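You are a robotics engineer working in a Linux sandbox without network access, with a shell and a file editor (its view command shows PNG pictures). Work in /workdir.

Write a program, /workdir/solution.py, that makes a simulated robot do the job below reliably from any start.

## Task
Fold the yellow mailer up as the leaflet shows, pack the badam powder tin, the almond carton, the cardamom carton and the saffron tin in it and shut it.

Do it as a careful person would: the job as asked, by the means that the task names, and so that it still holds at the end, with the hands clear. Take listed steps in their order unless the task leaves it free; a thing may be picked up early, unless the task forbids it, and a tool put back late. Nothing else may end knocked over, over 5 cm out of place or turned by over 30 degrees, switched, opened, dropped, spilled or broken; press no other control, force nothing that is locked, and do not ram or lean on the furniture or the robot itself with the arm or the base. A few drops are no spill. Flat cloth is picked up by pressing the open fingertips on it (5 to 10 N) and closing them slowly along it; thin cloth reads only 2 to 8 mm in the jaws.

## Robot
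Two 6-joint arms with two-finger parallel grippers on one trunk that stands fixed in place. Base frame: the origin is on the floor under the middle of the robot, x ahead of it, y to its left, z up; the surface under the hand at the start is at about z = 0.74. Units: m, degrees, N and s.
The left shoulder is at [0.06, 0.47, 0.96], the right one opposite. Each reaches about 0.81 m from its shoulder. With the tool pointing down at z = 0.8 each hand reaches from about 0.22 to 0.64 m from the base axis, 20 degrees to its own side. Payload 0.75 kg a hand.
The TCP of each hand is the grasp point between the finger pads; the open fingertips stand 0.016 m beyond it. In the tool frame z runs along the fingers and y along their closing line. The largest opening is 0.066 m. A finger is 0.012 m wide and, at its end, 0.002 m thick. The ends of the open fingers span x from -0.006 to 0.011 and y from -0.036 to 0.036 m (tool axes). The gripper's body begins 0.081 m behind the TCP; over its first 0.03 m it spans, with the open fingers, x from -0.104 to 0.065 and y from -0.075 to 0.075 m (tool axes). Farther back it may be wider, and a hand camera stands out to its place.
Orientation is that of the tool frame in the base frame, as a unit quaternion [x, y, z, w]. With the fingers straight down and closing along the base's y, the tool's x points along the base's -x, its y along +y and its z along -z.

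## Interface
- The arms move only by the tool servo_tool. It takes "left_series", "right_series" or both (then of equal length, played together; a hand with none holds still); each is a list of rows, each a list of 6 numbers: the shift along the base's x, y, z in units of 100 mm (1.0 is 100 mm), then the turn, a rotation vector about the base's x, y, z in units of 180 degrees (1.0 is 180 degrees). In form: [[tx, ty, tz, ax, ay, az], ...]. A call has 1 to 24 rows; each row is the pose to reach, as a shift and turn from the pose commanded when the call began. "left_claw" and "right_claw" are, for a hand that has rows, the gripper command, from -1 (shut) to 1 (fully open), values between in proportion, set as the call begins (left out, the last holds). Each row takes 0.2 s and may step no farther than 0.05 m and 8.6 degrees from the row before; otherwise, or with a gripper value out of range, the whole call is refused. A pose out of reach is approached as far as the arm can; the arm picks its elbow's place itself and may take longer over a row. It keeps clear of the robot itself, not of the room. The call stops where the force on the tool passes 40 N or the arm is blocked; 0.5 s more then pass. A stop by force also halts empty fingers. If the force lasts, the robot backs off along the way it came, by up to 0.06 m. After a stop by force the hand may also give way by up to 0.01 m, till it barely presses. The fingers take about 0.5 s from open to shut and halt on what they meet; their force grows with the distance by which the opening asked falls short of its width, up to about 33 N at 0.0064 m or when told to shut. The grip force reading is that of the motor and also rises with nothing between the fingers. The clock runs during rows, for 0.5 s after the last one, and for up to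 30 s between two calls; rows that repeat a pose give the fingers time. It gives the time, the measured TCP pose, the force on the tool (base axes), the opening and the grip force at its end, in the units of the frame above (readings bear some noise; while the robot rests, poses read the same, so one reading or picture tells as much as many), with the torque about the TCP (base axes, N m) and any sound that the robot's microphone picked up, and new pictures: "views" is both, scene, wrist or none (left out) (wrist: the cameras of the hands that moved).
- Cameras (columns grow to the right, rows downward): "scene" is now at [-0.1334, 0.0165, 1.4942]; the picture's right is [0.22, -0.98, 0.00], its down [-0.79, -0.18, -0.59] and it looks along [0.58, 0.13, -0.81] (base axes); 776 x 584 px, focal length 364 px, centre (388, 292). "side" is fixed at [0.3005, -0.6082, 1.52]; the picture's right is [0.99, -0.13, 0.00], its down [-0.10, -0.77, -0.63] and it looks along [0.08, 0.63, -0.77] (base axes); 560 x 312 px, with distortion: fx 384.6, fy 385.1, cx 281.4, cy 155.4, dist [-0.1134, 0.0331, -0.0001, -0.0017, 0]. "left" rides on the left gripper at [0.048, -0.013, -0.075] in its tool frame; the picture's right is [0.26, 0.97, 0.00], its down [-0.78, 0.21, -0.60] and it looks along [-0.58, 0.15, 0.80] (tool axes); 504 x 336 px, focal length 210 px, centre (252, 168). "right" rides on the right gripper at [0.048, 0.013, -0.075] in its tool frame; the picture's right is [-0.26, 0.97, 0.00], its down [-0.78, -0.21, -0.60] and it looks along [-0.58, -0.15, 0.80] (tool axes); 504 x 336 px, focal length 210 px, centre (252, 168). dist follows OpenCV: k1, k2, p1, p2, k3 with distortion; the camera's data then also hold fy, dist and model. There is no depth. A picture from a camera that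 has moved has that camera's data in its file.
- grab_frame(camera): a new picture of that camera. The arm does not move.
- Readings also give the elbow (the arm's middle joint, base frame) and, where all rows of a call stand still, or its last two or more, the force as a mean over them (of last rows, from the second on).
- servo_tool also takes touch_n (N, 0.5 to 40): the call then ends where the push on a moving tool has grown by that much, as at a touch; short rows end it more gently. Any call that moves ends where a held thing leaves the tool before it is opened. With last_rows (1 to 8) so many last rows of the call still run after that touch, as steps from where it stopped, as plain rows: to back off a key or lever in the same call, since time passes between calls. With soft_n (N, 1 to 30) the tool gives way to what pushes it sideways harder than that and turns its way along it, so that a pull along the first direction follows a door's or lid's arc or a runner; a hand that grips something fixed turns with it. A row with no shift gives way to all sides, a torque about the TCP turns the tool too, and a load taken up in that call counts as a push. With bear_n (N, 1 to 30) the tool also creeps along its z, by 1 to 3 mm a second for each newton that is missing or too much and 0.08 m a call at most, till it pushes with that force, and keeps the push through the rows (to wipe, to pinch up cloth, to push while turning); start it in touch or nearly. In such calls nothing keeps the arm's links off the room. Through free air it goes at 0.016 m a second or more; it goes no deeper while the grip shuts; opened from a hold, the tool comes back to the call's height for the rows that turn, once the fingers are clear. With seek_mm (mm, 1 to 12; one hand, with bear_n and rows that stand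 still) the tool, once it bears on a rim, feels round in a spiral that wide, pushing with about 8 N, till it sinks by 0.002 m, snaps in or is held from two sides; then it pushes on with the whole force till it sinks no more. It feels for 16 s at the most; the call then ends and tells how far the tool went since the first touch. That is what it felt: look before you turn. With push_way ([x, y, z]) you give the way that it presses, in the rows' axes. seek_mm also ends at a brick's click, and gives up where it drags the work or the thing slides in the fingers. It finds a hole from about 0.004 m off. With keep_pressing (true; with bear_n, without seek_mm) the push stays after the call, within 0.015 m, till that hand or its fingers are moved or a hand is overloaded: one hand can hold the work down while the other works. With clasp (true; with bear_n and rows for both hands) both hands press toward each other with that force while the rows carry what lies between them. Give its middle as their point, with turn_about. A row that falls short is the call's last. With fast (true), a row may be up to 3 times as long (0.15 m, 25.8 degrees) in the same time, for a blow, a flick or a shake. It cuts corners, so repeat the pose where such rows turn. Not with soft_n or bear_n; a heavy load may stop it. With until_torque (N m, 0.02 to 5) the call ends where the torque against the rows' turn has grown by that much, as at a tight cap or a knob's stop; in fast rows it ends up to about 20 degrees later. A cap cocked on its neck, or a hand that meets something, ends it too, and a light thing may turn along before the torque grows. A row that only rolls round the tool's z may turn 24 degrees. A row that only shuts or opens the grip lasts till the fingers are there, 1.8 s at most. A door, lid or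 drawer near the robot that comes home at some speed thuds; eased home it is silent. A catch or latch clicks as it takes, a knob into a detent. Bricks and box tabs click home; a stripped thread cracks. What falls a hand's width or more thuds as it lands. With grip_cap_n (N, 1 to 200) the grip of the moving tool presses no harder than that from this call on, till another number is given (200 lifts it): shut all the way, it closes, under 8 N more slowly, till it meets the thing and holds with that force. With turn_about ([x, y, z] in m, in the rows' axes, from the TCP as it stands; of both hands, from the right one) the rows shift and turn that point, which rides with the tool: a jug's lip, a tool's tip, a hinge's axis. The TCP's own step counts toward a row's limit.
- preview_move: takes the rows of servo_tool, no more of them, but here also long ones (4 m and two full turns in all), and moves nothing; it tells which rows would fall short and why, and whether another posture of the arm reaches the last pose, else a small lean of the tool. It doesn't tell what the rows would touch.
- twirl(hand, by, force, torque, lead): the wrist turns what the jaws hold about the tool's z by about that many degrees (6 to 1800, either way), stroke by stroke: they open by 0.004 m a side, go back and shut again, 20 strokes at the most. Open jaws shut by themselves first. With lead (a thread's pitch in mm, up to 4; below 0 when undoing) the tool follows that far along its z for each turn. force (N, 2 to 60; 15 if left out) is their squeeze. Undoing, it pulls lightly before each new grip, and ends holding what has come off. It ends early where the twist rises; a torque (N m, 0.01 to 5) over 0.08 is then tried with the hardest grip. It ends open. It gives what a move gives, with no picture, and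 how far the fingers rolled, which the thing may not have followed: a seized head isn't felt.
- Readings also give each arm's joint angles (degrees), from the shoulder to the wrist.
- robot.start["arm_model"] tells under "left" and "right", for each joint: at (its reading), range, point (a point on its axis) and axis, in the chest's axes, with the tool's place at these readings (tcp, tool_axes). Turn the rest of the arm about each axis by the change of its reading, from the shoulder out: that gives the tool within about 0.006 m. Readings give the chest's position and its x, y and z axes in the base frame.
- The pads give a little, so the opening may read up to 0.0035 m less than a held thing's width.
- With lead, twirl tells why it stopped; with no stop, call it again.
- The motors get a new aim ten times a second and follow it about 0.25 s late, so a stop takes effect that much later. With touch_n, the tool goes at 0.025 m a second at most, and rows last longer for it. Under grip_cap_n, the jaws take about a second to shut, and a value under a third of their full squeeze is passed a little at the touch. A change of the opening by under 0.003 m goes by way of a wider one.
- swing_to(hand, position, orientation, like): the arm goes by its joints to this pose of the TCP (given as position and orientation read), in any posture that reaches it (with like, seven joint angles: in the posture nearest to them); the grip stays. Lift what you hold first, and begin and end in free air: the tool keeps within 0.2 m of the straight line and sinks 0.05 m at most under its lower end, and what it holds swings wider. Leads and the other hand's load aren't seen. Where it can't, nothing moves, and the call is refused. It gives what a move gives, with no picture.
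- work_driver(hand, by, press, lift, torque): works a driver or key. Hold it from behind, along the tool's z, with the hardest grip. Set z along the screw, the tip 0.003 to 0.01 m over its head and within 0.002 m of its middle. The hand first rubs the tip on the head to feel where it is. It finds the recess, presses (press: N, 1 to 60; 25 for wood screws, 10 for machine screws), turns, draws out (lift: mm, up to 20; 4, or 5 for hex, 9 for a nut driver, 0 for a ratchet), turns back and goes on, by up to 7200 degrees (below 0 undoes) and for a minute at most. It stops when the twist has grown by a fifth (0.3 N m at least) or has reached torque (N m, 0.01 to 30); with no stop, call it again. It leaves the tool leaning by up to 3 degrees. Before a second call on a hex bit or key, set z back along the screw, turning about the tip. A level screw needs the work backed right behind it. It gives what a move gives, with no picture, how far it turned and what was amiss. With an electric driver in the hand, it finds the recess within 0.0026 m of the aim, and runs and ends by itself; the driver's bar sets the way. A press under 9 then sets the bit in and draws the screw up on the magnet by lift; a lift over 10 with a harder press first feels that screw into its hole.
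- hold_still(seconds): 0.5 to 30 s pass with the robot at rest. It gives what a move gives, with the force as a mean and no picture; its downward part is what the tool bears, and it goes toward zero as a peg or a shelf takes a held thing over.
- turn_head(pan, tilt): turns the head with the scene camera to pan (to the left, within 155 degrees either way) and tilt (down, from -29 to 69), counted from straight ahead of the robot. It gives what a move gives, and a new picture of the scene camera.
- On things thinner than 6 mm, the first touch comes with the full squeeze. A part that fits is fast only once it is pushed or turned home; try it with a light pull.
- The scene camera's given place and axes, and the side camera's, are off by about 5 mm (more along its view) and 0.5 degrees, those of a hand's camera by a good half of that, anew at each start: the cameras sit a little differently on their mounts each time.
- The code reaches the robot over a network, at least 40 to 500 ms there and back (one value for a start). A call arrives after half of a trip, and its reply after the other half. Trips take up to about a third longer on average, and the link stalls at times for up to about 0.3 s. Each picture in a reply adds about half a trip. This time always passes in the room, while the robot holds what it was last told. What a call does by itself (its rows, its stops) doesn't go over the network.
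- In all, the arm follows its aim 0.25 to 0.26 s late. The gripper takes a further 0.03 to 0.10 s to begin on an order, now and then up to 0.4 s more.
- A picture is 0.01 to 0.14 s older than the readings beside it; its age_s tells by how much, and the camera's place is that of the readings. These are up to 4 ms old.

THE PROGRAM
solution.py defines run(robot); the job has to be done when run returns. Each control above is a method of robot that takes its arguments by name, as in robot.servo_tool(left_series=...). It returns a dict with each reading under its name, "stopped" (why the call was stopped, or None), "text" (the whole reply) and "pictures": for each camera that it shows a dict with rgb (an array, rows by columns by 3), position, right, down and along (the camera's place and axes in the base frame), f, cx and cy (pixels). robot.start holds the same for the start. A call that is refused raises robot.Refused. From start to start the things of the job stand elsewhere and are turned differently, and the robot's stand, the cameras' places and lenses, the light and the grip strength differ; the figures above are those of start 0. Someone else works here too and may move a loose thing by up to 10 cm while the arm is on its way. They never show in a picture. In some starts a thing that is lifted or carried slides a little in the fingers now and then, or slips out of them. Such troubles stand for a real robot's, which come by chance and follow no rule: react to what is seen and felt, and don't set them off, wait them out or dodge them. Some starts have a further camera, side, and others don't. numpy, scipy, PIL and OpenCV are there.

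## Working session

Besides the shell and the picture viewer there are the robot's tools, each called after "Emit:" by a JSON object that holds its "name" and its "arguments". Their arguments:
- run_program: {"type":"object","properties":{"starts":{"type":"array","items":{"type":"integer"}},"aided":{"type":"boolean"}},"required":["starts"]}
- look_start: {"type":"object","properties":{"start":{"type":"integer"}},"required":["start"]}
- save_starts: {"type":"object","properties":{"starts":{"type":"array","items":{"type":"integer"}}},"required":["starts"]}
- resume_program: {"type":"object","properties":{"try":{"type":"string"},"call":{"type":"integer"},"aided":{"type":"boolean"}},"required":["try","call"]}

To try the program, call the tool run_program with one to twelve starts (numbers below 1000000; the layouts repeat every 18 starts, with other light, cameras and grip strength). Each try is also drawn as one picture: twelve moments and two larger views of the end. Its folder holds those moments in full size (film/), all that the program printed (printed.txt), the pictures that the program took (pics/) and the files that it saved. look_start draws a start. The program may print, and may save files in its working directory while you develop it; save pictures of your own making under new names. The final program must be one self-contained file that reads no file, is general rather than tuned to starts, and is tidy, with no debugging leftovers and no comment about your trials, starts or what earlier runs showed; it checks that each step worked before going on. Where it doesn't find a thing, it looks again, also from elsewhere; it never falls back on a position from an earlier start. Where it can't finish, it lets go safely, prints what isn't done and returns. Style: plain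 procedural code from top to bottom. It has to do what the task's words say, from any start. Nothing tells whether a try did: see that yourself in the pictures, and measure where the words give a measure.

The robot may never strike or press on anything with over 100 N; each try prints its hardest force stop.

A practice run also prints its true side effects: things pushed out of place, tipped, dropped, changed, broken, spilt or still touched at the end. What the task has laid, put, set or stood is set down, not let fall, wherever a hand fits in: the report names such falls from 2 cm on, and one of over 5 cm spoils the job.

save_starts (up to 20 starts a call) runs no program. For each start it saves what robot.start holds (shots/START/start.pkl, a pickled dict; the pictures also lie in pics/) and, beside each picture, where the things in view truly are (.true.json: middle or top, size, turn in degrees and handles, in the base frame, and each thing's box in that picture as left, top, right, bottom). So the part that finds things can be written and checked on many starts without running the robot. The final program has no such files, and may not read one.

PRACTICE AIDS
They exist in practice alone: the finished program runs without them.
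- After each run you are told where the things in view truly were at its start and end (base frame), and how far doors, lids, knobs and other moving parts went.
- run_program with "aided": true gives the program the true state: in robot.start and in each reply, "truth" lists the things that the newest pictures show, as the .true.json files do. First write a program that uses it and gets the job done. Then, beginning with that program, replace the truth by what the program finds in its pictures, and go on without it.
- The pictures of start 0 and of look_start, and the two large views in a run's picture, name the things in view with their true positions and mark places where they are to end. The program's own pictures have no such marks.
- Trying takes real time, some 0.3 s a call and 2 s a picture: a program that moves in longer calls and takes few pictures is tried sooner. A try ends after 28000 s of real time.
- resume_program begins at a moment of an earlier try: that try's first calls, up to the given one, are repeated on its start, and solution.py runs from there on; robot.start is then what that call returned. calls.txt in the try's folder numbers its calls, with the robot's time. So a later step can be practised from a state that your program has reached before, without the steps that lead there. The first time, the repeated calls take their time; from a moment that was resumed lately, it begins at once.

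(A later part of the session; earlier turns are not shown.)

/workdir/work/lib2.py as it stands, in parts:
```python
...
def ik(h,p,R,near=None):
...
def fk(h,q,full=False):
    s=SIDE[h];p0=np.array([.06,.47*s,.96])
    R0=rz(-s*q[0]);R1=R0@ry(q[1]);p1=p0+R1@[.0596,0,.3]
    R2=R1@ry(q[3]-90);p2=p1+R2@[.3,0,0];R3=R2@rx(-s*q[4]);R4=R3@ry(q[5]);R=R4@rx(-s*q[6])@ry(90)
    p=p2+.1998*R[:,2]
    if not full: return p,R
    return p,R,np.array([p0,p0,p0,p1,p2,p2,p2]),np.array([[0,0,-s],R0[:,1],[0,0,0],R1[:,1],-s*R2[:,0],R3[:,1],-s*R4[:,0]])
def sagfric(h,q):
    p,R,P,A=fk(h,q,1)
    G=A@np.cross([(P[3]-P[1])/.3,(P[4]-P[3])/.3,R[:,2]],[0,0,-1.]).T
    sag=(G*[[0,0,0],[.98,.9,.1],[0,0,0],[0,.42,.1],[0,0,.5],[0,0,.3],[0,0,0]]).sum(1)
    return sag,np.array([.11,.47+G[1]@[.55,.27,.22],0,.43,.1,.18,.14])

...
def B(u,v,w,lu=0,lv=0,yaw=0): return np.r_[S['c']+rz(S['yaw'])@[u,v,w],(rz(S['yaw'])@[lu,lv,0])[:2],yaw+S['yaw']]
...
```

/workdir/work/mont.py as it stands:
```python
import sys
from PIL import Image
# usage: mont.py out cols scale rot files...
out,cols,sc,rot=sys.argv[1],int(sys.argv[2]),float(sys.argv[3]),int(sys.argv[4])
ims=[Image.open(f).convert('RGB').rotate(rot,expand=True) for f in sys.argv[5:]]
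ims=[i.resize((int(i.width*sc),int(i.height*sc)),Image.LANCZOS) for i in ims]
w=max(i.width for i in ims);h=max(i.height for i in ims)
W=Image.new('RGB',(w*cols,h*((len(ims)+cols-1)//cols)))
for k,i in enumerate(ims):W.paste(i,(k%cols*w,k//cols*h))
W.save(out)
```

Emit:
{"name": "run_program", "arguments": {"starts": [1,13,17,22], "aided": true}}

```text
start 1: the program ran to its end; ended at 109 s after 51 calls; force stops 0; side effects: none; picture: runs/016_start1/film.png
truly, at the start (base frame, m): yellow mailer middle [0.33, -0.029, 0.741], turned -90.0 degrees; badam powder tin middle [0.447, 0.238, 0.753], turned -17.0 degrees; yellow mailer inside top [0.334, -0.029, 0.743], turned -90.0 degrees; almond carton middle [0.295, 0.334, 0.75], turned -36.0 degrees; cardamom carton middle [0.445, -0.321, 0.749], turned 63.0 degrees; saffron tin middle [0.508, -0.227, 0.748], turned -90.0 degrees; yellow mailer left inner wall middle [0.331, 0.18, 0.741], turned to 0.0 degrees (shut 90.0, open 0.0); yellow mailer left wall top middle [0.331, 0.146, 0.741], turned to 0.0 degrees (shut 90.0, open 0.0); yellow mailer left outer wall middle [0.331, 0.111, 0.741], turned to 0.0 degrees (shut 90.0, open 0.0); yellow mailer left back ear middle [0.428, 0.105, 0.741], turned to 0.0 degrees (shut 90.0, open 0.0); yellow mailer right outer wall middle [0.33, -0.169, 0.741], turned to 0.0 degrees (shut 90.0, open 0.0); yellow mailer right wall top middle [0.33, -0.204, 0.741], turned to 0.0 degrees (shut 90.0, open 0.0); yellow mailer left front ear middle [0.234, 0.106, 0.741], turned to -0.0 degrees (shut 90.0, open 0.0); yellow mailer right front ear middle [0.233, -0.164, 0.741], turned to -0.0 degrees (shut 90.0, open 0.0); yellow mailer left lid wing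 middle [0.527, 0.091, 0.741], turned to 0.0 degrees (shut 90.0, open 0.0); yellow mailer right inner wall middle [0.33, -0.238, 0.741], turned to 0.0 degrees (shut 90.0, open 0.0)
truly, at the end (base frame, m): yellow mailer middle [0.33, -0.029, 0.741], turned -90.0 degrees; badam powder tin middle [0.447, 0.238, 0.753], turned -17.0 degrees; yellow mailer inside top [0.334, -0.029, 0.743], turned -90.0 degrees; almond carton middle [0.295, 0.334, 0.75], turned -36.0 degrees; cardamom carton middle [0.445, -0.321, 0.749], turned 63.0 degrees; saffron tin middle [0.508, -0.227, 0.748], turned -90.0 degrees; yellow mailer right inner wall middle [0.33, -0.238, 0.741], turned to 0.0 degrees (shut 90.0, open 0.0); yellow mailer right wall top middle [0.33, -0.204, 0.741], turned to 0.0 degrees (shut 90.0, open 0.0); yellow mailer left inner wall middle [0.331, 0.18, 0.741], turned to 0.0 degrees (shut 90.0, open 0.0); yellow mailer right outer wall middle [0.33, -0.169, 0.741], turned to 0.0 degrees (shut 90.0, open 0.0); yellow mailer left wall top middle [0.331, 0.146, 0.741], turned to 0.0 degrees (shut 90.0, open 0.0); yellow mailer right back ear middle [0.427, -0.164, 0.741], turned to 0.0 degrees (shut 90.0, open 0.0); yellow mailer right front ear middle [0.233, -0.164, 0.741], turned to -0.0 degrees (shut 90.0, open 0.0); yellow mailer left outer wall middle [0.331, 0.111, 0.741], turned to 0.0 degrees (shut 90.0, open 0.0); purple t-shirt middle [0.403, -0.573, 0.77], its own corners (two of the hem, then the upper outer ends) [[0.396, -0.517, 0.745], [0.382, -0.543, 0.746], [0.419, -0.65, 0.745], [0.343, -0.495, 0.745]], the middle of its top edge [0.461, -0.535, 0.754], 25% lying open; yellow mailer left front ear middle [0.234, 0.106, 0.741], turned to -0.0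 degrees (shut 90.0, open 0.0)
truly, parts that move: yellow mailer left inner wall turns from 90 (shut) to 0 (open) degrees: 0 at the start, 0 to 0 on the way, 0 at the end; yellow mailer left wall top turns from 90 (shut) to 0 (open) degrees: 0 at the start, 0 to 0 on the way, 0 at the end; yellow mailer left outer wall turns from 90 (shut) to 0 (open) degrees: 0 at the start, 0 to 0 on the way, 0 at the end; yellow mailer left back ear turns from 90 (shut) to 0 (open) degrees: 0 at the start, 0 to 0 on the way, 0 at the end; yellow mailer right outer wall turns from 90 (shut) to 0 (open) degrees: 0 at the start, 0 to 0 on the way, 0 at the end; yellow mailer right wall top turns from 90 (shut) to 0 (open) degrees: 0 at the start, 0 to 0 on the way, 0 at the end; yellow mailer left front ear turns from 90 (shut) to 0 (open) degrees: -0 at the start, -0 to -0 on the way, -0 at the end; yellow mailer right front ear turns from 90 (shut) to 0 (open) degrees: -0 at the start, -0 to -0 on the way, -0 at the end

start 13: the program ran to its end; ended at 113 s after 51 calls; force stops 0; side effects: none; picture: runs/016_start13/film.png
truly, at the start (base frame, m): yellow mailer middle [0.322, -0.011, 0.741], turned -83.0 degrees; badam powder tin middle [0.375, 0.282, 0.753], turned 122.0 degrees; yellow mailer inside top [0.326, -0.011, 0.743], turned -83.0 degrees; almond carton middle [0.599, 0.227, 0.75], turned 6.0 degrees; cardamom carton middle [0.347, -0.328, 0.749], turned 124.0 degrees; saffron tin middle [0.517, -0.237, 0.748], turned -144.0 degrees; yellow mailer left back ear middle [0.4, 0.135, 0.741], turned to 0.0 degrees (shut 90.0, open 0.0); yellow mailer left wall top middle [0.299, 0.162, 0.741], turned to 0.0 degrees (shut 90.0, open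 0.0); yellow mailer left inner wall middle [0.295, 0.196, 0.741], turned to 0.0 degrees (shut 90.0, open 0.0); yellow mailer left outer wall middle [0.304, 0.128, 0.741], turned to 0.0 degrees (shut 90.0, open 0.0); yellow mailer right wall top middle [0.345, -0.184, 0.741], turned to 0.0 degrees (shut 90.0, open 0.0); yellow mailer right outer wall middle [0.34, -0.15, 0.741], turned to 0.0 degrees (shut 90.0, open 0.0); yellow mailer right inner wall middle [0.349, -0.218, 0.741], turned to 0.0 degrees (shut 90.0, open 0.0); yellow mailer right back ear middle [0.435, -0.132, 0.741], turned to 0.0 degrees (shut 90.0, open 0.0); yellow mailer left lid wing middle [0.501, 0.134, 0.741], turned to 0.0 degrees (shut 90.0, open 0.0); yellow mailer right front ear middle [0.244, -0.157, 0.741], turned to -0.0 degrees (shut 90.0, open 0.0)
truly, at the end (base frame, m): yellow mailer middle [0.322, -0.011, 0.741], turned -83.0 degrees; badam powder tin middle [0.375, 0.282, 0.753], turned 122.0 degrees; yellow mailer inside top [0.326, -0.011, 0.743], turned -83.0 degrees; almond carton middle [0.599, 0.227, 0.75], turned 6.0 degrees; cardamom carton middle [0.347, -0.328, 0.749], turned 124.0 degrees; saffron tin middle [0.517, -0.237, 0.748], turned -144.0 degrees; yellow mailer right inner wall middle [0.349, -0.218, 0.741], turned to 0.0 degrees (shut 90.0, open 0.0); yellow mailer left inner wall middle [0.295, 0.196, 0.741], turned to 0.0 degrees (shut 90.0, open 0.0); yellow mailer right wall top middle [0.345, -0.184, 0.741], turned to 0.0 degrees (shut 90.0, open 0.0); yellow mailer left wall top middle [0.299, 0.162, 0.741], turned to 0.0 degrees (shut 90.0, open 0.0); yellow mailer right outer wall middle [0.34, -0.15, 0.741], turned to 0.0 degrees (shut 90.0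, open 0.0); yellow mailer right front ear middle [0.244, -0.157, 0.741], turned to -0.0 degrees (shut 90.0, open 0.0); yellow mailer left outer wall middle [0.304, 0.128, 0.741], turned to 0.0 degrees (shut 90.0, open 0.0); yellow mailer left back ear middle [0.4, 0.135, 0.741], turned to 0.0 degrees (shut 90.0, open 0.0); yellow mailer right back ear middle [0.435, -0.132, 0.741], turned to 0.0 degrees (shut 90.0, open 0.0); purple t-shirt middle [0.403, -0.573, 0.77], its own corners (two of the hem, then the upper outer ends) [[0.396, -0.517, 0.745], [0.382, -0.543, 0.746], [0.419, -0.65, 0.745], [0.342, -0.495, 0.745]], the middle of its top edge [0.461, -0.535, 0.754], 25% lying open
truly, parts that move: yellow mailer left back ear turns from 90 (shut) to 0 (open) degrees: 0 at the start, 0 to 0 on the way, 0 at the end; yellow mailer left wall top turns from 90 (shut) to 0 (open) degrees: 0 at the start, 0 to 0 on the way, 0 at the end; yellow mailer left inner wall turns from 90 (shut) to 0 (open) degrees: 0 at the start, 0 to 0 on the way, 0 at the end; yellow mailer left outer wall turns from 90 (shut) to 0 (open) degrees: 0 at the start, 0 to 0 on the way, 0 at the end; yellow mailer right wall top turns from 90 (shut) to 0 (open) degrees: 0 at the start, 0 to 0 on the way, 0 at the end; yellow mailer right outer wall turns from 90 (shut) to 0 (open) degrees: 0 at the start, 0 to 0 on the way, 0 at the end; yellow mailer right inner wall turns from 90 (shut) to 0 (open) degrees: 0 at the start, 0 to 0 on the way, 0 at the end; yellow mailer right back ear turns from 90 (shut) to 0 (open) degrees: 0 at the start, 0 to 0 on the way, 0 at the end

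start 17: the program ran to its end; ended at 124 s after 50 calls; force stops 0; side effects: none; picture: runs/016_start17/film.png
truly, at the start (base frame, m): yellow mailer middle [0.321, -0.003, 0.741], turned -98.0 degrees; badam powder tin middle [0.38, 0.342, 0.753], turned 95.0 degrees; yellow mailer inside top [0.325, -0.004, 0.743], turned -98.0 degrees; almond carton middle [0.575, 0.343, 0.75], turned 0.0 degrees; cardamom carton middle [0.383, -0.333, 0.749], turned 102.0 degrees; saffron tin middle [0.276, -0.314, 0.748], turned -88.0 degrees; yellow mailer left wall top middle [0.346, 0.17, 0.741], turned to 0.0 degrees (shut 90.0, open 0.0); yellow mailer left inner wall middle [0.351, 0.204, 0.741], turned to 0.0 degrees (shut 90.0, open 0.0); yellow mailer left outer wall middle [0.341, 0.135, 0.741], turned to 0.0 degrees (shut 90.0, open 0.0); yellow mailer left back ear middle [0.436, 0.116, 0.741], turned to 0.0 degrees (shut 90.0, open 0.0); yellow mailer right back ear middle [0.397, -0.151, 0.741], turned to 0.0 degrees (shut 90.0, open 0.0); yellow mailer right outer wall middle [0.301, -0.142, 0.741], turned to 0.0 degrees (shut 90.0, open 0.0); yellow mailer right wall top middle [0.296, -0.176, 0.741], turned to 0.0 degrees (shut 90.0, open 0.0); yellow mailer right inner wall middle [0.291, -0.21, 0.741], turned to 0.0 degrees (shut 90.0, open 0.0); yellow mailer right lid wing middle [0.497, -0.151, 0.741], turned to 0.0 degrees (shut 90.0, open 0.0); yellow mailer left front ear middle [0.245, 0.144, 0.741], turned to -0.0 degrees (shut 90.0, open 0.0)
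truly, at the end (base frame, m): yellow mailer middle [0.321, -0.003, 0.741], turned -98.0 degrees; badam powder tin middle [0.38, 0.342, 0.753], turned 95.0 degrees; yellow mailer inside top [0.325, -0.004, 0.743], turned -98.0 degrees; almond carton middle [0.575, 0.343, 0.75], turned 0.0 degrees; cardamom carton middle [0.383, -0.333, 0.749], turned 102.0 degrees; saffron tin middle [0.276, -0.314, 0.748], turned -88.0 degrees; yellow mailer right inner wall middle [0.291, -0.21, 0.741], turned to 0.0 degrees (shut 90.0, open 0.0); yellow mailer left inner wall middle [0.351, 0.204, 0.741], turned to 0.0 degrees (shut 90.0, open 0.0); yellow mailer right wall top middle [0.296, -0.176, 0.741], turned to 0.0 degrees (shut 90.0, open 0.0); yellow mailer left wall top middle [0.346, 0.17, 0.741], turned to 0.0 degrees (shut 90.0, open 0.0); yellow mailer right outer wall middle [0.301, -0.142, 0.741], turned to 0.0 degrees (shut 90.0, open 0.0); yellow mailer right back ear middle [0.397, -0.151, 0.741], turned to 0.0 degrees (shut 90.0, open 0.0); yellow mailer left outer wall middle [0.341, 0.135, 0.741], turned to 0.0 degrees (shut 90.0, open 0.0); yellow mailer left front ear middle [0.245, 0.144, 0.741], turned to -0.0 degrees (shut 90.0, open 0.0); purple t-shirt middle [0.403, -0.573, 0.77], its own corners (two of the hem, then the upper outer ends) [[0.396, -0.517, 0.745], [0.382, -0.543, 0.746], [0.419, -0.65, 0.745], [0.342, -0.495, 0.745]], the middle of its top edge [0.461, -0.535, 0.754], 25% lying open; yellow mailer right front ear middle [0.206, -0.123, 0.741], turned to -0.0 degrees (shut 90.0, open 0.0)
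truly, parts that move: yellow mailer left wall top turns from 90 (shut) to 0 (open) degrees: 0 at the start, 0 to 0 on the way, 0 at the end; yellow mailer left inner wall turns from 90 (shut) to 0 (open) degrees: 0 at the start, 0 to 0 on the way, 0 at the end; yellow mailer left outer wall turns from 90 (shut) to 0 (open) degrees: 0 at the start, 0 to 0 on the way, 0 at the end; yellow mailer left back ear turns from 90 (shut) to 0 (open) degrees: 0 at the start, 0 to 0 on the way, 0 at the end; yellow mailer right back ear turns from 90 (shut) to 0 (open) degrees: 0 at the start, 0 to 0 on the way, 0 at the end; yellow mailer right outer wall turns from 90 (shut) to 0 (open) degrees: 0 at the start, 0 to 0 on the way, 0 at the end; yellow mailer right wall top turns from 90 (shut) to 0 (open) degrees: 0 at the start, 0 to 0 on the way, 0 at the end; yellow mailer right inner wall turns from 90 (shut) to 0 (open) degrees: 0 at the start, 0 to 0 on the way, 0 at the end
unreachable left [483.5  75.2 830.  -22.6 -17.  -98. ] None

start 22: the program ran to its end; ended at 117 s after 51 calls; force stops 0; side effects: none; picture: runs/016_start22/film.png
truly, at the start (base frame, m): yellow mailer middle [0.303, 0.01, 0.741], turned -88.0 degrees; badam powder tin middle [0.39, 0.343, 0.753], turned -43.0 degrees; yellow mailer inside top [0.307, 0.011, 0.743], turned -88.0 degrees; almond carton middle [0.543, 0.243, 0.75], turned 58.0 degrees; cardamom carton middle [0.411, -0.322, 0.749], turned 91.0 degrees; saffron tin middle [0.254, -0.285, 0.748], turned 116.0 degrees; yellow mailer left outer wall middle [0.298, 0.15, 0.741], turned to 0.0 degrees (shut 90.0, open 0.0); yellow mailer left wall top middle [0.296, 0.185, 0.741], turned to 0.0 degrees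 (shut 90.0, open 0.0); yellow mailer left back ear middle [0.394, 0.149, 0.741], turned to 0.0 degrees (shut 90.0, open 0.0); yellow mailer left inner wall middle [0.295, 0.219, 0.741], turned to 0.0 degrees (shut 90.0, open 0.0); yellow mailer left front ear middle [0.201, 0.142, 0.741], turned to -0.0 degrees (shut 90.0, open 0.0); yellow mailer back wall middle [0.401, 0.014, 0.741], turned to -0.0 degrees (shut 90.0, open 0.0); yellow mailer front wall middle [0.205, 0.007, 0.741], turned to 0.0 degrees (shut 90.0, open 0.0); yellow mailer left lid wing middle [0.494, 0.138, 0.741], turned to 0.0 degrees (shut 90.0, open 0.0); yellow mailer lid middle [0.497, 0.017, 0.741], turned to -0.0 degrees (shut 90.0, open 0.0); yellow mailer right outer wall middle [0.308, -0.129, 0.741], turned to 0.0 degrees (shut 90.0, open 0.0)
truly, at the end (base frame, m): yellow mailer middle [0.303, 0.01, 0.741], turned -88.0 degrees; badam powder tin middle [0.39, 0.343, 0.753], turned -43.0 degrees; yellow mailer inside top [0.307, 0.011, 0.743], turned -88.0 degrees; almond carton middle [0.543, 0.243, 0.75], turned 58.0 degrees; cardamom carton middle [0.411, -0.322, 0.749], turned 91.0 degrees; saffron tin middle [0.254, -0.285, 0.748], turned 116.0 degrees; yellow mailer left inner wall middle [0.295, 0.219, 0.741], turned to 0.0 degrees (shut 90.0, open 0.0); yellow mailer right inner wall middle [0.31, -0.199, 0.741], turned to 0.0 degrees (shut 90.0, open 0.0); yellow mailer left wall top middle [0.296, 0.185, 0.741], turned to 0.0 degrees (shut 90.0, open 0.0); yellow mailer right wall top middle [0.309, -0.164, 0.741], turned to 0.0 degrees (shut 90.0, open 0.0); yellow mailer left outer wall middle [0.298, 0.15, 0.741], turned to 0.0 degrees (shut 90.0, open 0.0); yellow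 mailer left back ear middle [0.394, 0.149, 0.741], turned to 0.0 degrees (shut 90.0, open 0.0); yellow mailer right outer wall middle [0.308, -0.129, 0.741], turned to 0.0 degrees (shut 90.0, open 0.0); yellow mailer right back ear middle [0.404, -0.121, 0.741], turned to 0.0 degrees (shut 90.0, open 0.0); purple t-shirt middle [0.403, -0.573, 0.77], its own corners (two of the hem, then the upper outer ends) [[0.396, -0.517, 0.745], [0.382, -0.543, 0.746], [0.419, -0.65, 0.745], [0.342, -0.495, 0.745]], the middle of its top edge [0.461, -0.535, 0.754], 25% lying open; yellow mailer left front ear middle [0.201, 0.142, 0.741], turned to -0.0 degrees (shut 90.0, open 0.0)
truly, parts that move: yellow mailer left outer wall turns from 90 (shut) to 0 (open) degrees: 0 at the start, 0 to 0 on the way, 0 at the end; yellow mailer left wall top turns from 90 (shut) to 0 (open) degrees: 0 at the start, 0 to 0 on the way, 0 at the end; yellow mailer left back ear turns from 90 (shut) to 0 (open) degrees: 0 at the start, 0 to 0 on the way, 0 at the end; yellow mailer left inner wall turns from 90 (shut) to 0 (open) degrees: 0 at the start, 0 to 0 on the way, 0 at the end; yellow mailer left front ear turns from 90 (shut) to 0 (open) degrees: -0 at the start, -0 to -0 on the way, -0 at the end; yellow mailer back wall turns from 90 (shut) to 0 (open) degrees: -0 at the start, -0 to -0 on the way, -0 at the end; yellow mailer front wall turns from 90 (shut) to 0 (open) degrees: 0 at the start, 0 to 0 on the way, 0 at the end; yellow mailer left lid wing turns from 90 (shut) to 0 (open) degrees: 0 at the start, 0 to 0 on the way, 0 at the end
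```

```bash
ls /workdir/runs
```

```text
002_start1
003_start1
004_start1
005_start1
006_start6
007_start1
008_start1
009_start1
010_start1
011_start1
012_start1
013_start1
014_start1
015_start1
016_start1
016_start13
016_start17
016_start22
```

```bash
cd /workdir; ls runs/016_start13/pics | grep png | tr '\n' ' '; python3 work/mont.py work/a.png 4 0.75 180 runs/016_start13/pics/{002,003,004,006,008,009,011,012,014,017,021,046}_left.png runs/016_start13/pics/047_left.png runs/016_start{1,17,22}/pics/004_left.png
```

```text
000_left.png 000_right.png 000_scene.png 000_side.png 001_left.png 001_right.png 001_scene.png 002_left.png 003_left.png 004_left.png 006_left.png 007_left.png 008_left.png 009_left.png 011_left.png 012_left.png 014_left.png 015_left.png 016_left.png 018_left.png 019_left.png 020_left.png 022_left.png 023_left.png 026_left.png 027_left.png 029_left.png 030_left.png 031_left.png 034_right.png 035_right.png 037_right.png 038_right.png 039_right.png 041_right.png 042_right.png 043_right.png 045_right.png 046_right.png 047_right.png 049_right.png 050_right.png 051_right.png 053_right.png 054_right.png 055_right.png 058_right.png 060_right.png 061_right.png 062_right.png 064_right.png 066_left.png 066_right.png 068_left.png 068_right.png Traceback (most recent call last):
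  File "/workdir/work/mont.py", line 5, in <module>
    ims=[Image.open(f).convert('RGB').rotate(rot,expand=True) for f in sys.argv[5:]]
         ~~~~~~~~~~^^^
    fp = builtins.open(filename, "rb")
FileNotFoundError: [Errno 2] No such file or directory: 'runs/016_start13/pics/017_left.png'
```

View /workdir/work/a.png

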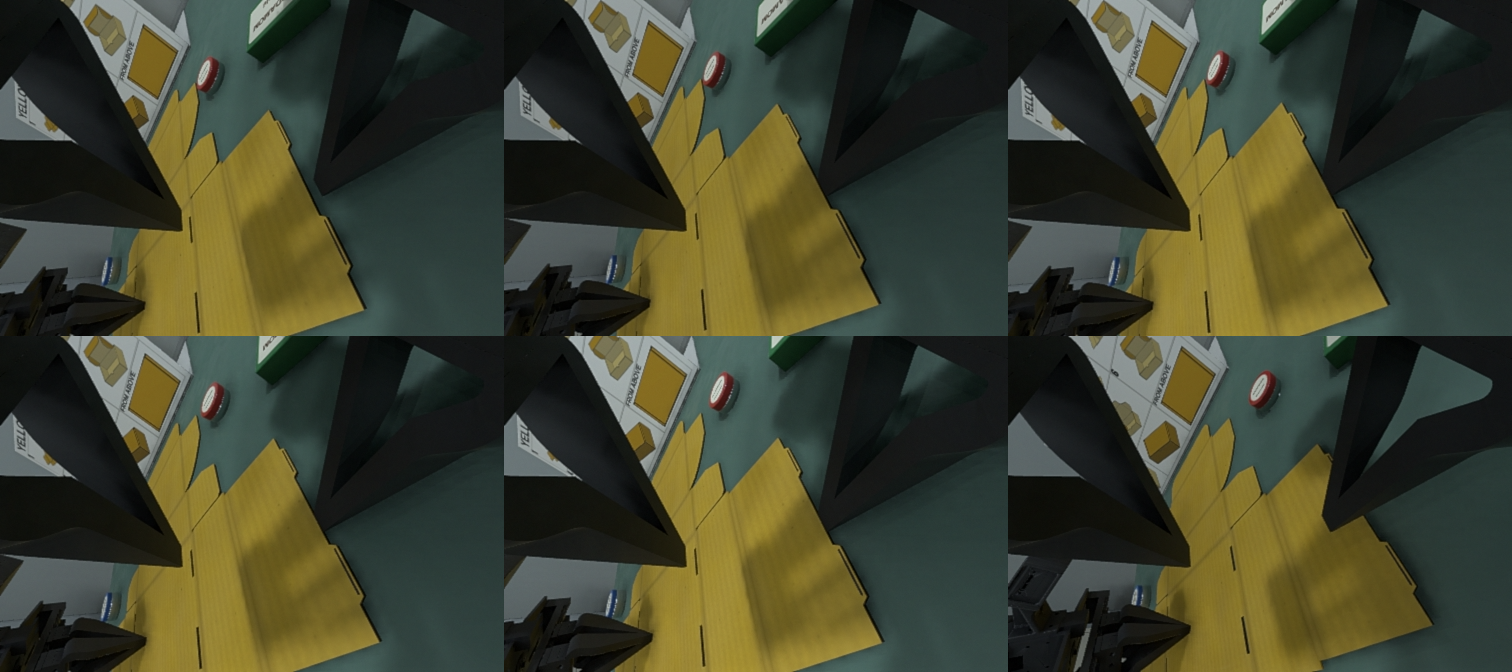

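```bash
cd /workdir; cat > work/vis0.py <<'E'
import numpy as np, cv2, pickle, glob
from scipy.spatial.transform import Rotation as Rot
from scipy.optimize import least_squares
np.set_printoptions(precision=1,suppress=True,linewidth=200)
TH=2.8
def mirror(p): return p+[(u,-v) for u,v in p[::-1]]
half=[(-129,12),(-129,104),(-126,106),(-124,143),(-111,166),(-70,166),(-66.5,167),(-66.5,171.3),(-62.5,172),(-62.5,178),(-60,238.5),(-47,238.5),(-46,241),(-24,241),(-23,238.5)]
half+= [(-u,v) for u,v in half[:1:-1]]+[(129,104),(133,105),(141,118),(160,133),(186,150),(234,150),(252,97),(259,97),(260,92),(295,92),(305,89.3),(312.3,82),(315,72)]
OUT=np.array(mirror(half),float)
def samples(P,step=5):
    X=[];D=[];I=[]
    for i,(a,b) in enumerate(zip(P,np.roll(P,-1,0))):
        L=np.linalg.norm(b-a)
        if L<7 or (a[0]<-128 and a[1]*b[1]<0): continue
        n=int(L/step)
        for t in (np.arange(n)+.5)/n: X.append(a+t*(b-a));D.append((b-a)/L);I.append(i)
    return np.array(X),np.array(D),np.array(I)
def rz(a):
    c,s=np.cos(np.radians(a)),np.sin(np.radians(a));return np.array([[c,-s,0],[s,c,0],[0,0,1]])
def campose(c): return np.array(c['position'])*1000,np.array([c['right'],c['down'],c['along']]).T
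def proj(c,p,R,X):
    d=(X-p)@R;z=np.maximum(d[...,2:],5)
    return d[...,:2]/z*c['f']+[c['cx']-.5,c['cy']-.5]
def bil(im,px): return cv2.remap(im,px[...,0].astype(np.float32),px[...,1].astype(np.float32),cv2.INTER_LINEAR,borderValue=0)
def boxpose(L):
    T={}
    for l in L:
        for t in l['r'].get('truth') or []: T[t['name']]=t
    A=[];B=[]
    for n,uv in {'left inner wall':(0,178.1),'right inner wall':(0,-178.1),'left wall top':(0,171.3),'right wall top':(0,-171.3),'left outer wall':(0,108.2),'right outer wall':(0,-108.2),'lid':(129.1,0),'tuck flap':(259.1,0),'back wall':(66.5,0),'front wall':(-66.5,0)}.items():
        if 'yellow mailer '+n in T: A.append(complex(*uv));B.append(complex(*T['yellow mailer '+n]['pivot'][:2])*1000)
    A=np.array(A);B=np.array(B);r=((B-B.mean())*np.conj(A-A.mean())).sum();r/=abs(r);c=B.mean()-r*A.mean()
    return np.array([c.real,c.imag,np.degrees(np.angle(r))])
def fitcam(c,box,p,R,draw=None):
    X,D,I=samples(OUT);W=np.c_[X,0*X[:,0]]@rz(box[2]).T+[box[0],box[1],740];Dw=np.c_[D,0*D[:,0]]@rz(box[2]).T;Nw=np.cross([0,0,1],Dw)
    im=c['rgb'].astype(np.float32);s=im.sum(2)+20
    y=(im[...,0]-im[...,2])/s;g=cv2.GaussianBlur((im[...,1]-im[...,0])/s,(0,0),1)
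    for rad in (40,30,20,12,8,5,4,4):
        a=proj(c,p,R,W);t=proj(c,p,R,W+Dw)-a;n=t[:,::-1]*[1,-1]/np.linalg.norm(t,axis=1)[:,None]
        n*=np.sign(((proj(c,p,R,W+Nw)-a)*n).sum(1))[:,None]
        top=((proj(c,p,R,W+[0,0,TH])-a)*n).sum(1)>0
        V=W+np.outer(top,[0,0,TH]);a=proj(c,p,R,V)
        k=np.arange(-rad-3,rad+3.1,.5);px=a[:,None]+n[:,None]*k[:,None]
        Y=bil(y,px);G=bil(g,px);E=bil(im[...,0]-im[...,2],px)
        gr=E[:,4:-8]-E[:,8:-4];ok=(Y[:,:-12]>.12)&(G[:,12:]>.025)&(Y[:,12:]<.03)
        sc=gr*ok;j=sc.argmax(1);r=np.arange(len(j));good=(sc[r,j]>4)&(((W-p)@R)[:,2]>30)
        w=np.maximum(gr,0)**2*(abs(np.arange(gr.shape[1])-j[:,None])<=4);off=(w*k[6:-6]).sum(1)/(w.sum(1)+1e-9)
        m=(a+n*off[:,None])[good];n=n[good];V=V[good]
        def f(x): return np.r_[((proj(c,p+x[:3],Rot.from_rotvec(np.radians(x[3:])).as_matrix()@R,V)-m)*n).sum(1),x[:3]*rad/(10 if rad>10 else 100),x[3:]*.05]
        o=least_squares(f,np.zeros(6),loss='cauchy',f_scale=rad/6)
        p=p+o.x[:3];R=Rot.from_rotvec(np.radians(o.x[3:])).as_matrix()@R
    res=o.fun[:-6];sd=np.sqrt(np.diag(np.linalg.inv(o.jac.T@o.jac)))
    sca=((proj(c,p,R,V+Nw[good])-proj(c,p,R,V))*n).sum(1)
    if draw:
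        v=cv2.resize(c['rgb'],None,fx=2,fy=2)
        for q in proj(c,p,R,V): cv2.circle(v,tuple(np.round(q*2+.5).astype(int)),1,(255,0,0),-1)
        cv2.imwrite(draw,v[...,::-1])
    return p,R,dict(n=good.sum(),res=np.median(abs(res)),sd=sd,idx=np.where(good)[0],mm=-res/sca,sca=sca,top=top[good],H=o.jac.T@o.jac)
if __name__=='__main__':
    out={}
    for d in sorted(glob.glob('runs/016_*')):
        L=pickle.load(open(d+'/log.pkl','rb'));box=boxpose(L)
        for l in L:
            r=l['r']
            for h,c in (r.get('pictures') or {}).items():
                p0,R0=campose(c);p,R,i=fitcam(c,box,p0,R0,f"/tmp/f{l['state']['n']:02d}{h}.png" if d.endswith('13') else None)
                out.setdefault((d,h),[]).append(dict(p=p,R=R,p0=p0,R0=R0,i=i,r={k:v for k,v in r.items() if k.startswith(h)},st=l['state']))
                if d.endswith('13') and h!='right':
                    rv=np.degrees(Rot.from_matrix(R@R0.T).as_rotvec())
                    if h!='scene':
                        Rt=Rot.from_quat(r[h+'_orientation']).as_matrix();tip=np.array(r[h+'_position'])*1000+16*Rt[:,2]
                        print(l['state']['n'],i['n'],'%.2f'%i['res'],'sd %.1f'%i['sd'][:3].max(),l['state']['want'][h][3:],'dtip',p+R@R0.T@(tip-p0)-tip,'rot',rv,'tool',rv@Rt)
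                    else: print(h,p-p0,rv,i['sd'])
    pickle.dump(out,open('work/calib.pkl','wb'))
E
python3 work/vis0.py; python3 work/mont.py work/a.png 3 0.5 180 $(ls /tmp/f*left.png | sed -n '2p;4p;6p;9p;13p;16p')
```

```text
scene [ 0.8 -4.1 -4.9] [-0.2  0.5 -0. ] [2.2 5.2 2.4 0.3 0.2 0.2]
1 57 0.08 sd 10.3 [0. 0. 0.] dtip [-1.8 -8.2  8.4] rot [0.  0.7 0.9] tool [-0.   0.7 -0.9]
2 121 0.21 sd 0.7 [  1.8 -14.9   7. ] dtip [ 3.9  2.9 -2.2] rot [-1.3  0.6  1.7] tool [ 1.2  0.3 -1.8]
3 150 0.13 sd 1.2 [  4.9 -39.7   7. ] dtip [7.8 2.9 0.8] rot [-1.1  0.6  2. ] tool [ 1.  -0.7 -2. ]
4 158 0.19 sd 0.8 [0. 0. 7.] dtip [ 2.6  3.8 -2.3] rot [-0.8  1.4  1.4] tool [ 0.6  1.5 -1.4]
5 156 0.18 sd 1.4 [0. 0. 7.] dtip [ 2.8  3.9 -1.2] rot [-0.7  1.8  0.9] tool [ 0.5  1.8 -0.9]
6 141 0.15 sd 3.1 [  2.4 -19.9   7. ] dtip [ 3.5  6.1 -0.7] rot [-1.4  1.5  0.6] tool [ 1.2  1.3 -1.2]
7 117 0.18 sd 1.5 [ 13.6 -28.6   7. ] dtip [ 6.1  4.1 -0.7] rot [-1.   0.8  1.6] tool [ 0.6 -0.1 -2. ]
8 104 0.13 sd 2.1 [29.8  3.7  7. ] dtip [ 2.   7.3 -1.8] rot [0.2 1.2 1.9] tool [-1.2  1.1 -1.4]
9 64 0.13 sd 2.6 [-29.8  -3.7   7. ] dtip [ 2.3 -0.8 -1.8] rot [-0.4  0.8  1. ] tool [ 0.7  0.9 -0.7]
10 168 0.14 sd 1.2 [  0.   0. -38.] dtip [ 1.9  0.5 -0.8] rot [-1.1  1.6  1.6] tool [ 1.8  0.6 -1.6]
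11 209 0.25 sd 0.6 [  0.   0. -83.] dtip [ 0.9 -2.  -2.1] rot [-1.2  1.5  1.5] tool [ 1.7 -1.  -1.5]
12 141 0.11 sd 1.9 [  5.5 -44.7 -83. ] dtip [6.5 1.2 4.6] rot [-1.4  0.5  1.9] tool [-0.8 -1.3 -1.8]
13 155 0.19 sd 1.0 [  0.   0. -83.] dtip [ 1.4 -2.3 -1.3] rot [-0.6  1.8  1.4] tool [ 1.9 -0.4 -1.4]
14 140 0.12 sd 0.6 [-17.4 -22.3 -83. ] dtip [ 3.9 -2.5  3.8] rot [-2.   1.4  0.8] tool [ 1.3 -2.1 -0.6]
15 192 0.18 sd 0.8 [ 19.9   2.4 -83. ] dtip [ 2.3  1.7 -3.3] rot [-0.   1.8  1.5] tool [ 1.8  0.7 -1.3]
16 176 0.20 sd 0.4 [   0.    0. -128.] dtip [-1.8 -3.1  0.1] rot [-1.1  1.7  1.2] tool [ 0.7 -1.9 -1.2]
17 104 0.13 sd 0.7 [   2.4  -19.9 -173. ] dtip [-1.6 -1.1 -0. ] rot [-1.1  1.5  1.4] tool [-0.9 -1.  -1.9]
18 57 0.16 sd 2.4 [  -2.4   19.9 -173. ] dtip [-7.6 -2.8  0.1] rot [-0.5  0.9  0.2] tool [-0.4 -0.9  0.1]
20 131 0.20 sd 1.4 [0. 0. 7.] dtip [ 2.3  3.6 -1. ] rot [-1.1  1.5  1.1] tool [ 0.9  1.6 -1.1]
21 86 0.16 sd 1.5 [ 0.  0. 52.] dtip [-2.   3.3 -1.7] rot [-0.3  1.1  0.9] tool [-0.7  1.  -0.9]
22 77 0.18 sd 3.5 [ 0.  0. 97.] dtip [-7.4  4.9 -4.6] rot [ 0.1  1.1 -0.1] tool [-1.1 -0.2  0.1]
23 71 0.18 sd 2.0 [  3.7 -29.8  97. ] dtip [-0.4  1.3 -0.2] rot [-0.4  0.7  1.2] tool [-0.1  0.3 -1.4]
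24 120 0.25 sd 0.8 [  1.8 -14.9   7. ] dtip [ 4.1  2.6 -2. ] rot [-1.3  0.7  1.7] tool [ 1.2  0.4 -1.9]
50 50 0.10 sd 13.6 [0. 0. 0.] dtip [ -4.8 -10.4  10. ] rot [ 0.8 -0.   0.9] tool [-0.9 -0.  -0.8]
51 87 0.08 sd 3.5 [0. 0. 0.] dtip [-0.1 -0.9  0.6] rot [-1.9  1.   0.8] tool [ 1.9  1.  -0.9]
```

View /workdir/work/a.png

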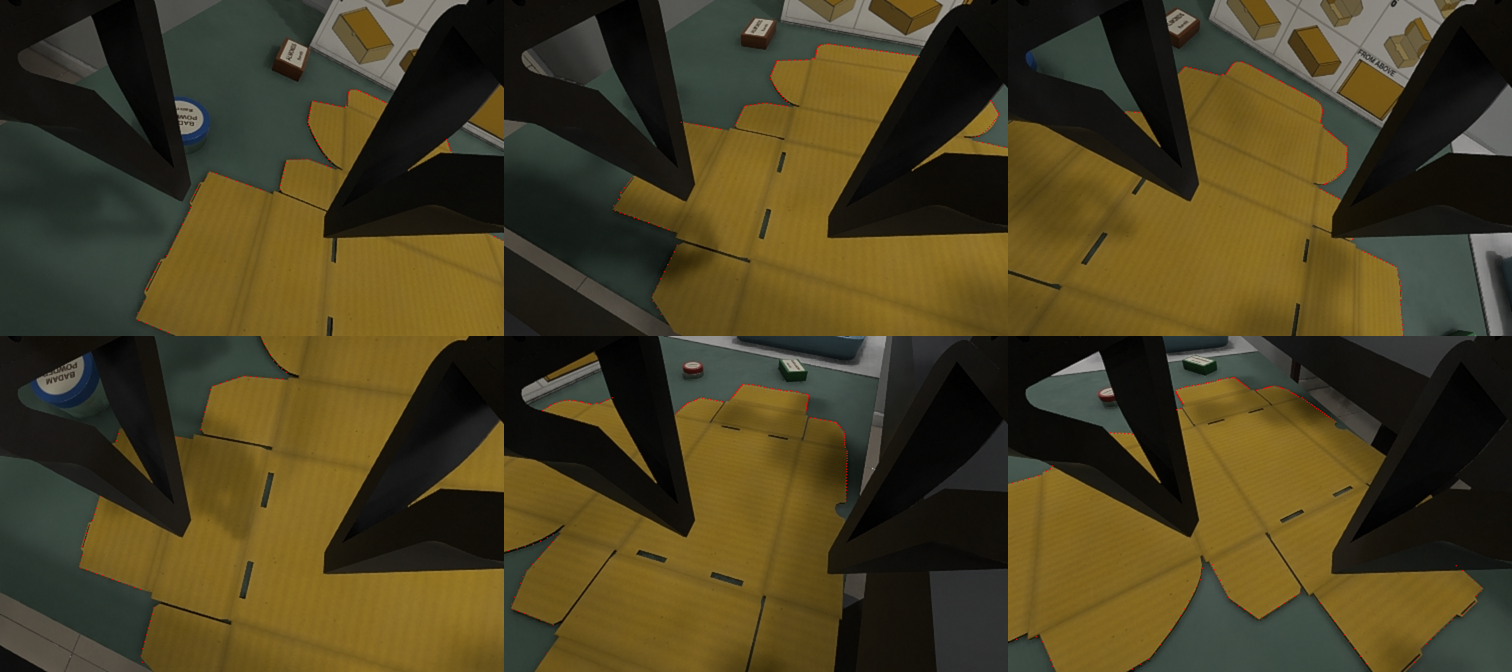

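```bash
cd /workdir; cat > work/fit4.py <<'E'
import sys;sys.path.insert(0,'work')
from lib2 import *
np.set_printoptions(precision=2)
C=pickle.load(open('work/calib.pkl','rb'))
J=[0,1,3,4,5,6]
def design(h,e):
    r=e['r'];Rt=Rot.from_quat(r[h+'_orientation']).as_matrix();q=ik(h,r[h+'_position'],Rt,r[h+'_joint angles'])
    p,R,P,A=fk(h,q,1);P=P*1000
    Jq=np.r_[np.cross(A,e['p0']-P).T*np.pi/180,A.T]
    sag,f=sagfric(h,q);Z=np.zeros((3,3))
    return dict(off=Jq[:,J],flex=(Jq*sag)[:,[1,3,4,5]],gs=(Jq*np.tanh(sag/.03))[:,[4,5]],back=(Jq*e['st']['play'][h])[:,J],camt=np.r_[Rt,Z],camr=np.r_[Z,Rt],base=np.r_[np.eye(3),Z])
prior=dict(off=2,flex=3,back=1,camt=3,camr=.3,base=5,gs=1)
for keys in (['off','camt','camr'],['off','flex','camt','camr'],['off','flex','back','gs','camt','camr','base']):
    print(keys)
    for (d,h),E in C.items():
        if h=='scene': continue
        A=[];b=[];rows=[]
        for e in E:
            if e['i']['res']>.4: continue
            D=design(h,e);M=np.hstack([D[k] for k in keys]);y=np.r_[e['p']-e['p0'],np.degrees(Rot.from_matrix(e['R']@e['R0'].T).as_rotvec())]
            W=np.linalg.cholesky(np.linalg.inv(np.linalg.inv(e['i']['H'])+np.diag([.3**2]*3+[.05**2]*3))).T
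            A.append(W@M);b.append(W@y);rows.append((M,y,e['i']['sd'][:3].max()))
        sg=np.concatenate([[prior[k]]*D[k].shape[1] for k in keys]);A=np.vstack(A);b=np.concatenate(b)
        x=least_squares(lambda x:np.r_[A@x-b,x/sg],0*sg,loss='soft_l1').x
        res=np.array([M@x-y for M,y,s in rows if s<1.6])
        print(d[-7:],h[0],len(res),'chi %.2f'%np.mean(abs(A@x-b)),np.sqrt((res**2).mean(0)),end=' ');i=0
        for k in keys:
            n=D[k].shape[1]
            if k!='camr' and (len(keys)<5 or k not in('off','camt')):print(k,x[i:i+n].round(1),end=' ')
            i+=n
        print()
E
python3 work/fit4.py
```

```text
['off', 'camt', 'camr']Traceback (most recent call last):
  File "/workdir/work/fit4.py", line 24, in <module>
    x=least_squares(lambda x:np.r_[A@x-b,x/sg],0*sg,loss='soft_l1').x
      ^^^^^^^^^^^^^
NameError: name 'least_squares' is not defined
```

```bash
cd /workdir; sed -i '2a from scipy.optimize import least_squares' work/fit4.py; python3 work/fit4.py
```

```text
['off', 'camt', 'camr']
_start1 r 15 chi 1.59 [1.37 2.55 0.95 0.23 0.24 0.18] off [ 0.8 -0.9  1.  -0.3 -2.8  0.8] camt [-0.5  0.4  3.6] 
_start1 l 14 chi 1.04 [0.53 1.01 1.2  0.17 0.24 0.12] off [-1.5 -0.  -0.2  3.5  1.5  4.3] camt [-4.1  1.4  7.9] 
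start13 r 15 chi 1.36 [0.89 1.98 0.93 0.21 0.26 0.14] off [-0.2 -0.9  1.3  1.7 -2.1 -2.3] camt [-1.3  3.4 -2.2] 
start13 l 15 chi 0.89 [0.8  0.8  1.01 0.17 0.18 0.1 ] off [-0.9 -0.   0.1  2.2  0.2 -0.7] camt [-3.   2.3  1.1] 
start17 r 13 chi 0.84 [0.49 0.83 0.89 0.11 0.12 0.08] off [-0.7 -0.5  0.4  2.5 -0.6 -3.3] camt [ 0.2 -1.6  1.6] 
start17 l 13 chi 2.35 [1.68 2.75 1.99 0.42 0.33 0.2 ] off [-1.2  1.8 -2.2 -0.7  4.1  1.3] camt [ 1.1  1.4 -5.2] 
start22 r 15 chi 1.42 [0.75 1.69 1.69 0.26 0.3  0.13] off [-1.6  0.4 -0.6  2.7  2.2  3.7] camt [-2.3 -4.6  0.6] 
start22 l 12 chi 2.82 [1.53 4.97 1.84 0.37 0.3  0.3 ] off [ 2.1 -2.2  2.9 -0.8 -6.7 -0.9] camt [-1.3 -2.8  4. ] 
['off', 'flex', 'camt', 'camr']
_start1 r 15 chi 1.54 [1.33 2.65 0.93 0.26 0.21 0.16] off [ 0.8 -1.2  0.8 -0.2 -2.8  0.8] flex [0.1 0.9 0.8 0.4] camt [-0.6  0.5  4.3] 
_start1 l 14 chi 1.02 [0.52 1.05 1.17 0.18 0.22 0.12] off [-1.5  0.2 -0.1  3.5  1.4  4.3] flex [-0.1 -0.5 -0.5 -0.4] camt [-4.1  1.3  7.3] 
start13 r 15 chi 1.18 [0.85 2.03 1.08 0.25 0.24 0.12] off [-0.3 -1.7  1.4  1.8 -2.1 -2.4] flex [0.5 0.2 0.7 0.2] camt [-1.5  3.5 -1.5] 
start13 l 15 chi 0.87 [0.77 0.78 1.04 0.16 0.17 0.1 ] off [-0.8 -0.2  0.3  2.1  0.2 -0.7] flex [ 0.1 -0.5 -0.1 -0.2] camt [-3.   2.3  1.1] 
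start17 r 13 chi 0.79 [0.52 0.8  0.9  0.11 0.1  0.08] off [-0.7 -0.4  0.1  2.5 -0.6 -3.3] flex [-0.1  0.9  0.4 -0.4] camt [ 0.2 -1.6  1.6] 
start17 l 13 chi 1.97 [1.69 2.84 1.74 0.48 0.29 0.1 ] off [-1.2  3.4 -2.5 -0.7  4.   1.3] flex [-0.9  0.5 -1.9  0.4] camt [ 1.4  1.6 -6.6] 
start22 r 15 chi 1.30 [0.72 1.75 1.62 0.31 0.26 0.12] off [-1.6  0.7 -0.1  2.6  2.2  3.7] flex [-0.1 -1.6 -0.9 -0.6] camt [-2.1 -4.4 -0.2] 
start22 l 12 chi 2.37 [1.66 4.32 1.48 0.46 0.19 0.17] off [ 2.1 -2.8  1.5 -0.6 -6.4 -0.8] flex [0.3 3.9 3.7 0.1] camt [-1.3 -3.4  5.6] 
['off', 'flex', 'back', 'gs', 'camt', 'camr', 'base']
_start1 r 15 chi 0.89 [1.05 0.83 0.88 0.14 0.16 0.12] flex [0.1 0.  0.1 0. ] back [-0.  -0.  -0.  -0.  -0.  -0.1] gs [ 0.  -0.1] base [-7.9  3.2 -3.4] 
_start1 l 14 chi 0.71 [0.7  0.81 1.05 0.15 0.19 0.11] flex [-0.   0.3  0.5  0.4] back [-0. -0. -0. -0.  0. -0.] gs [-0.1 -0.1] base [ 4.2  2.3 -0.9] 
start13 r 15 chi 0.86 [0.53 0.86 0.98 0.14 0.16 0.08] flex [ 0.2 -0.7  0.2  0. ] back [-0.   0.   0.  -0.   0.1 -0. ] gs [-0.1  0. ] base [-6.2  0.8 -1.8] 
start13 l 15 chi 0.78 [0.84 0.86 0.89 0.16 0.15 0.09] flex [ 0.2 -0.8 -0.3  1.1] back [-0. -0. -0. -0.  0. -0.] gs [-0.  -0.2] base [ 0.9 -0.6 -3.5] 
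start17 r 13 chi 0.73 [0.5  0.63 0.77 0.09 0.09 0.08] flex [-0.   0.7  0.2 -0.2] back [-0.   0.   0.  -0.  -0.  -0.1] gs [ 0.  -0.1] base [-0.6 -0.  -2. ] 
start17 l 13 chi 0.79 [0.8  0.77 1.18 0.16 0.18 0.1 ] flex [ 0.1 -0.1  0.8 -0.5] back [-0. -0.  0. -0.  0. -0.] gs [-0.1 -0. ] base [14.6 -3.4 -0.8] 
start22 r 15 chi 0.71 [0.64 0.7  1.19 0.17 0.19 0.13] flex [ 0.1 -0.3  0.8  0.1] back [-0. -0. -0. -0. -0. -0.] gs [-0.2 -0.1] base [ 8.1 -1.3 -1.6] 
start22 l 12 chi 0.78 [0.5  1.13 1.08 0.18 0.12 0.15] flex [-0.   0.1  3.1  0.7] back [-0.  0. -0. -0. -0. -0.] gs [-0.4 -0.1] base [-20.5  -3.3  -1.1] 
```

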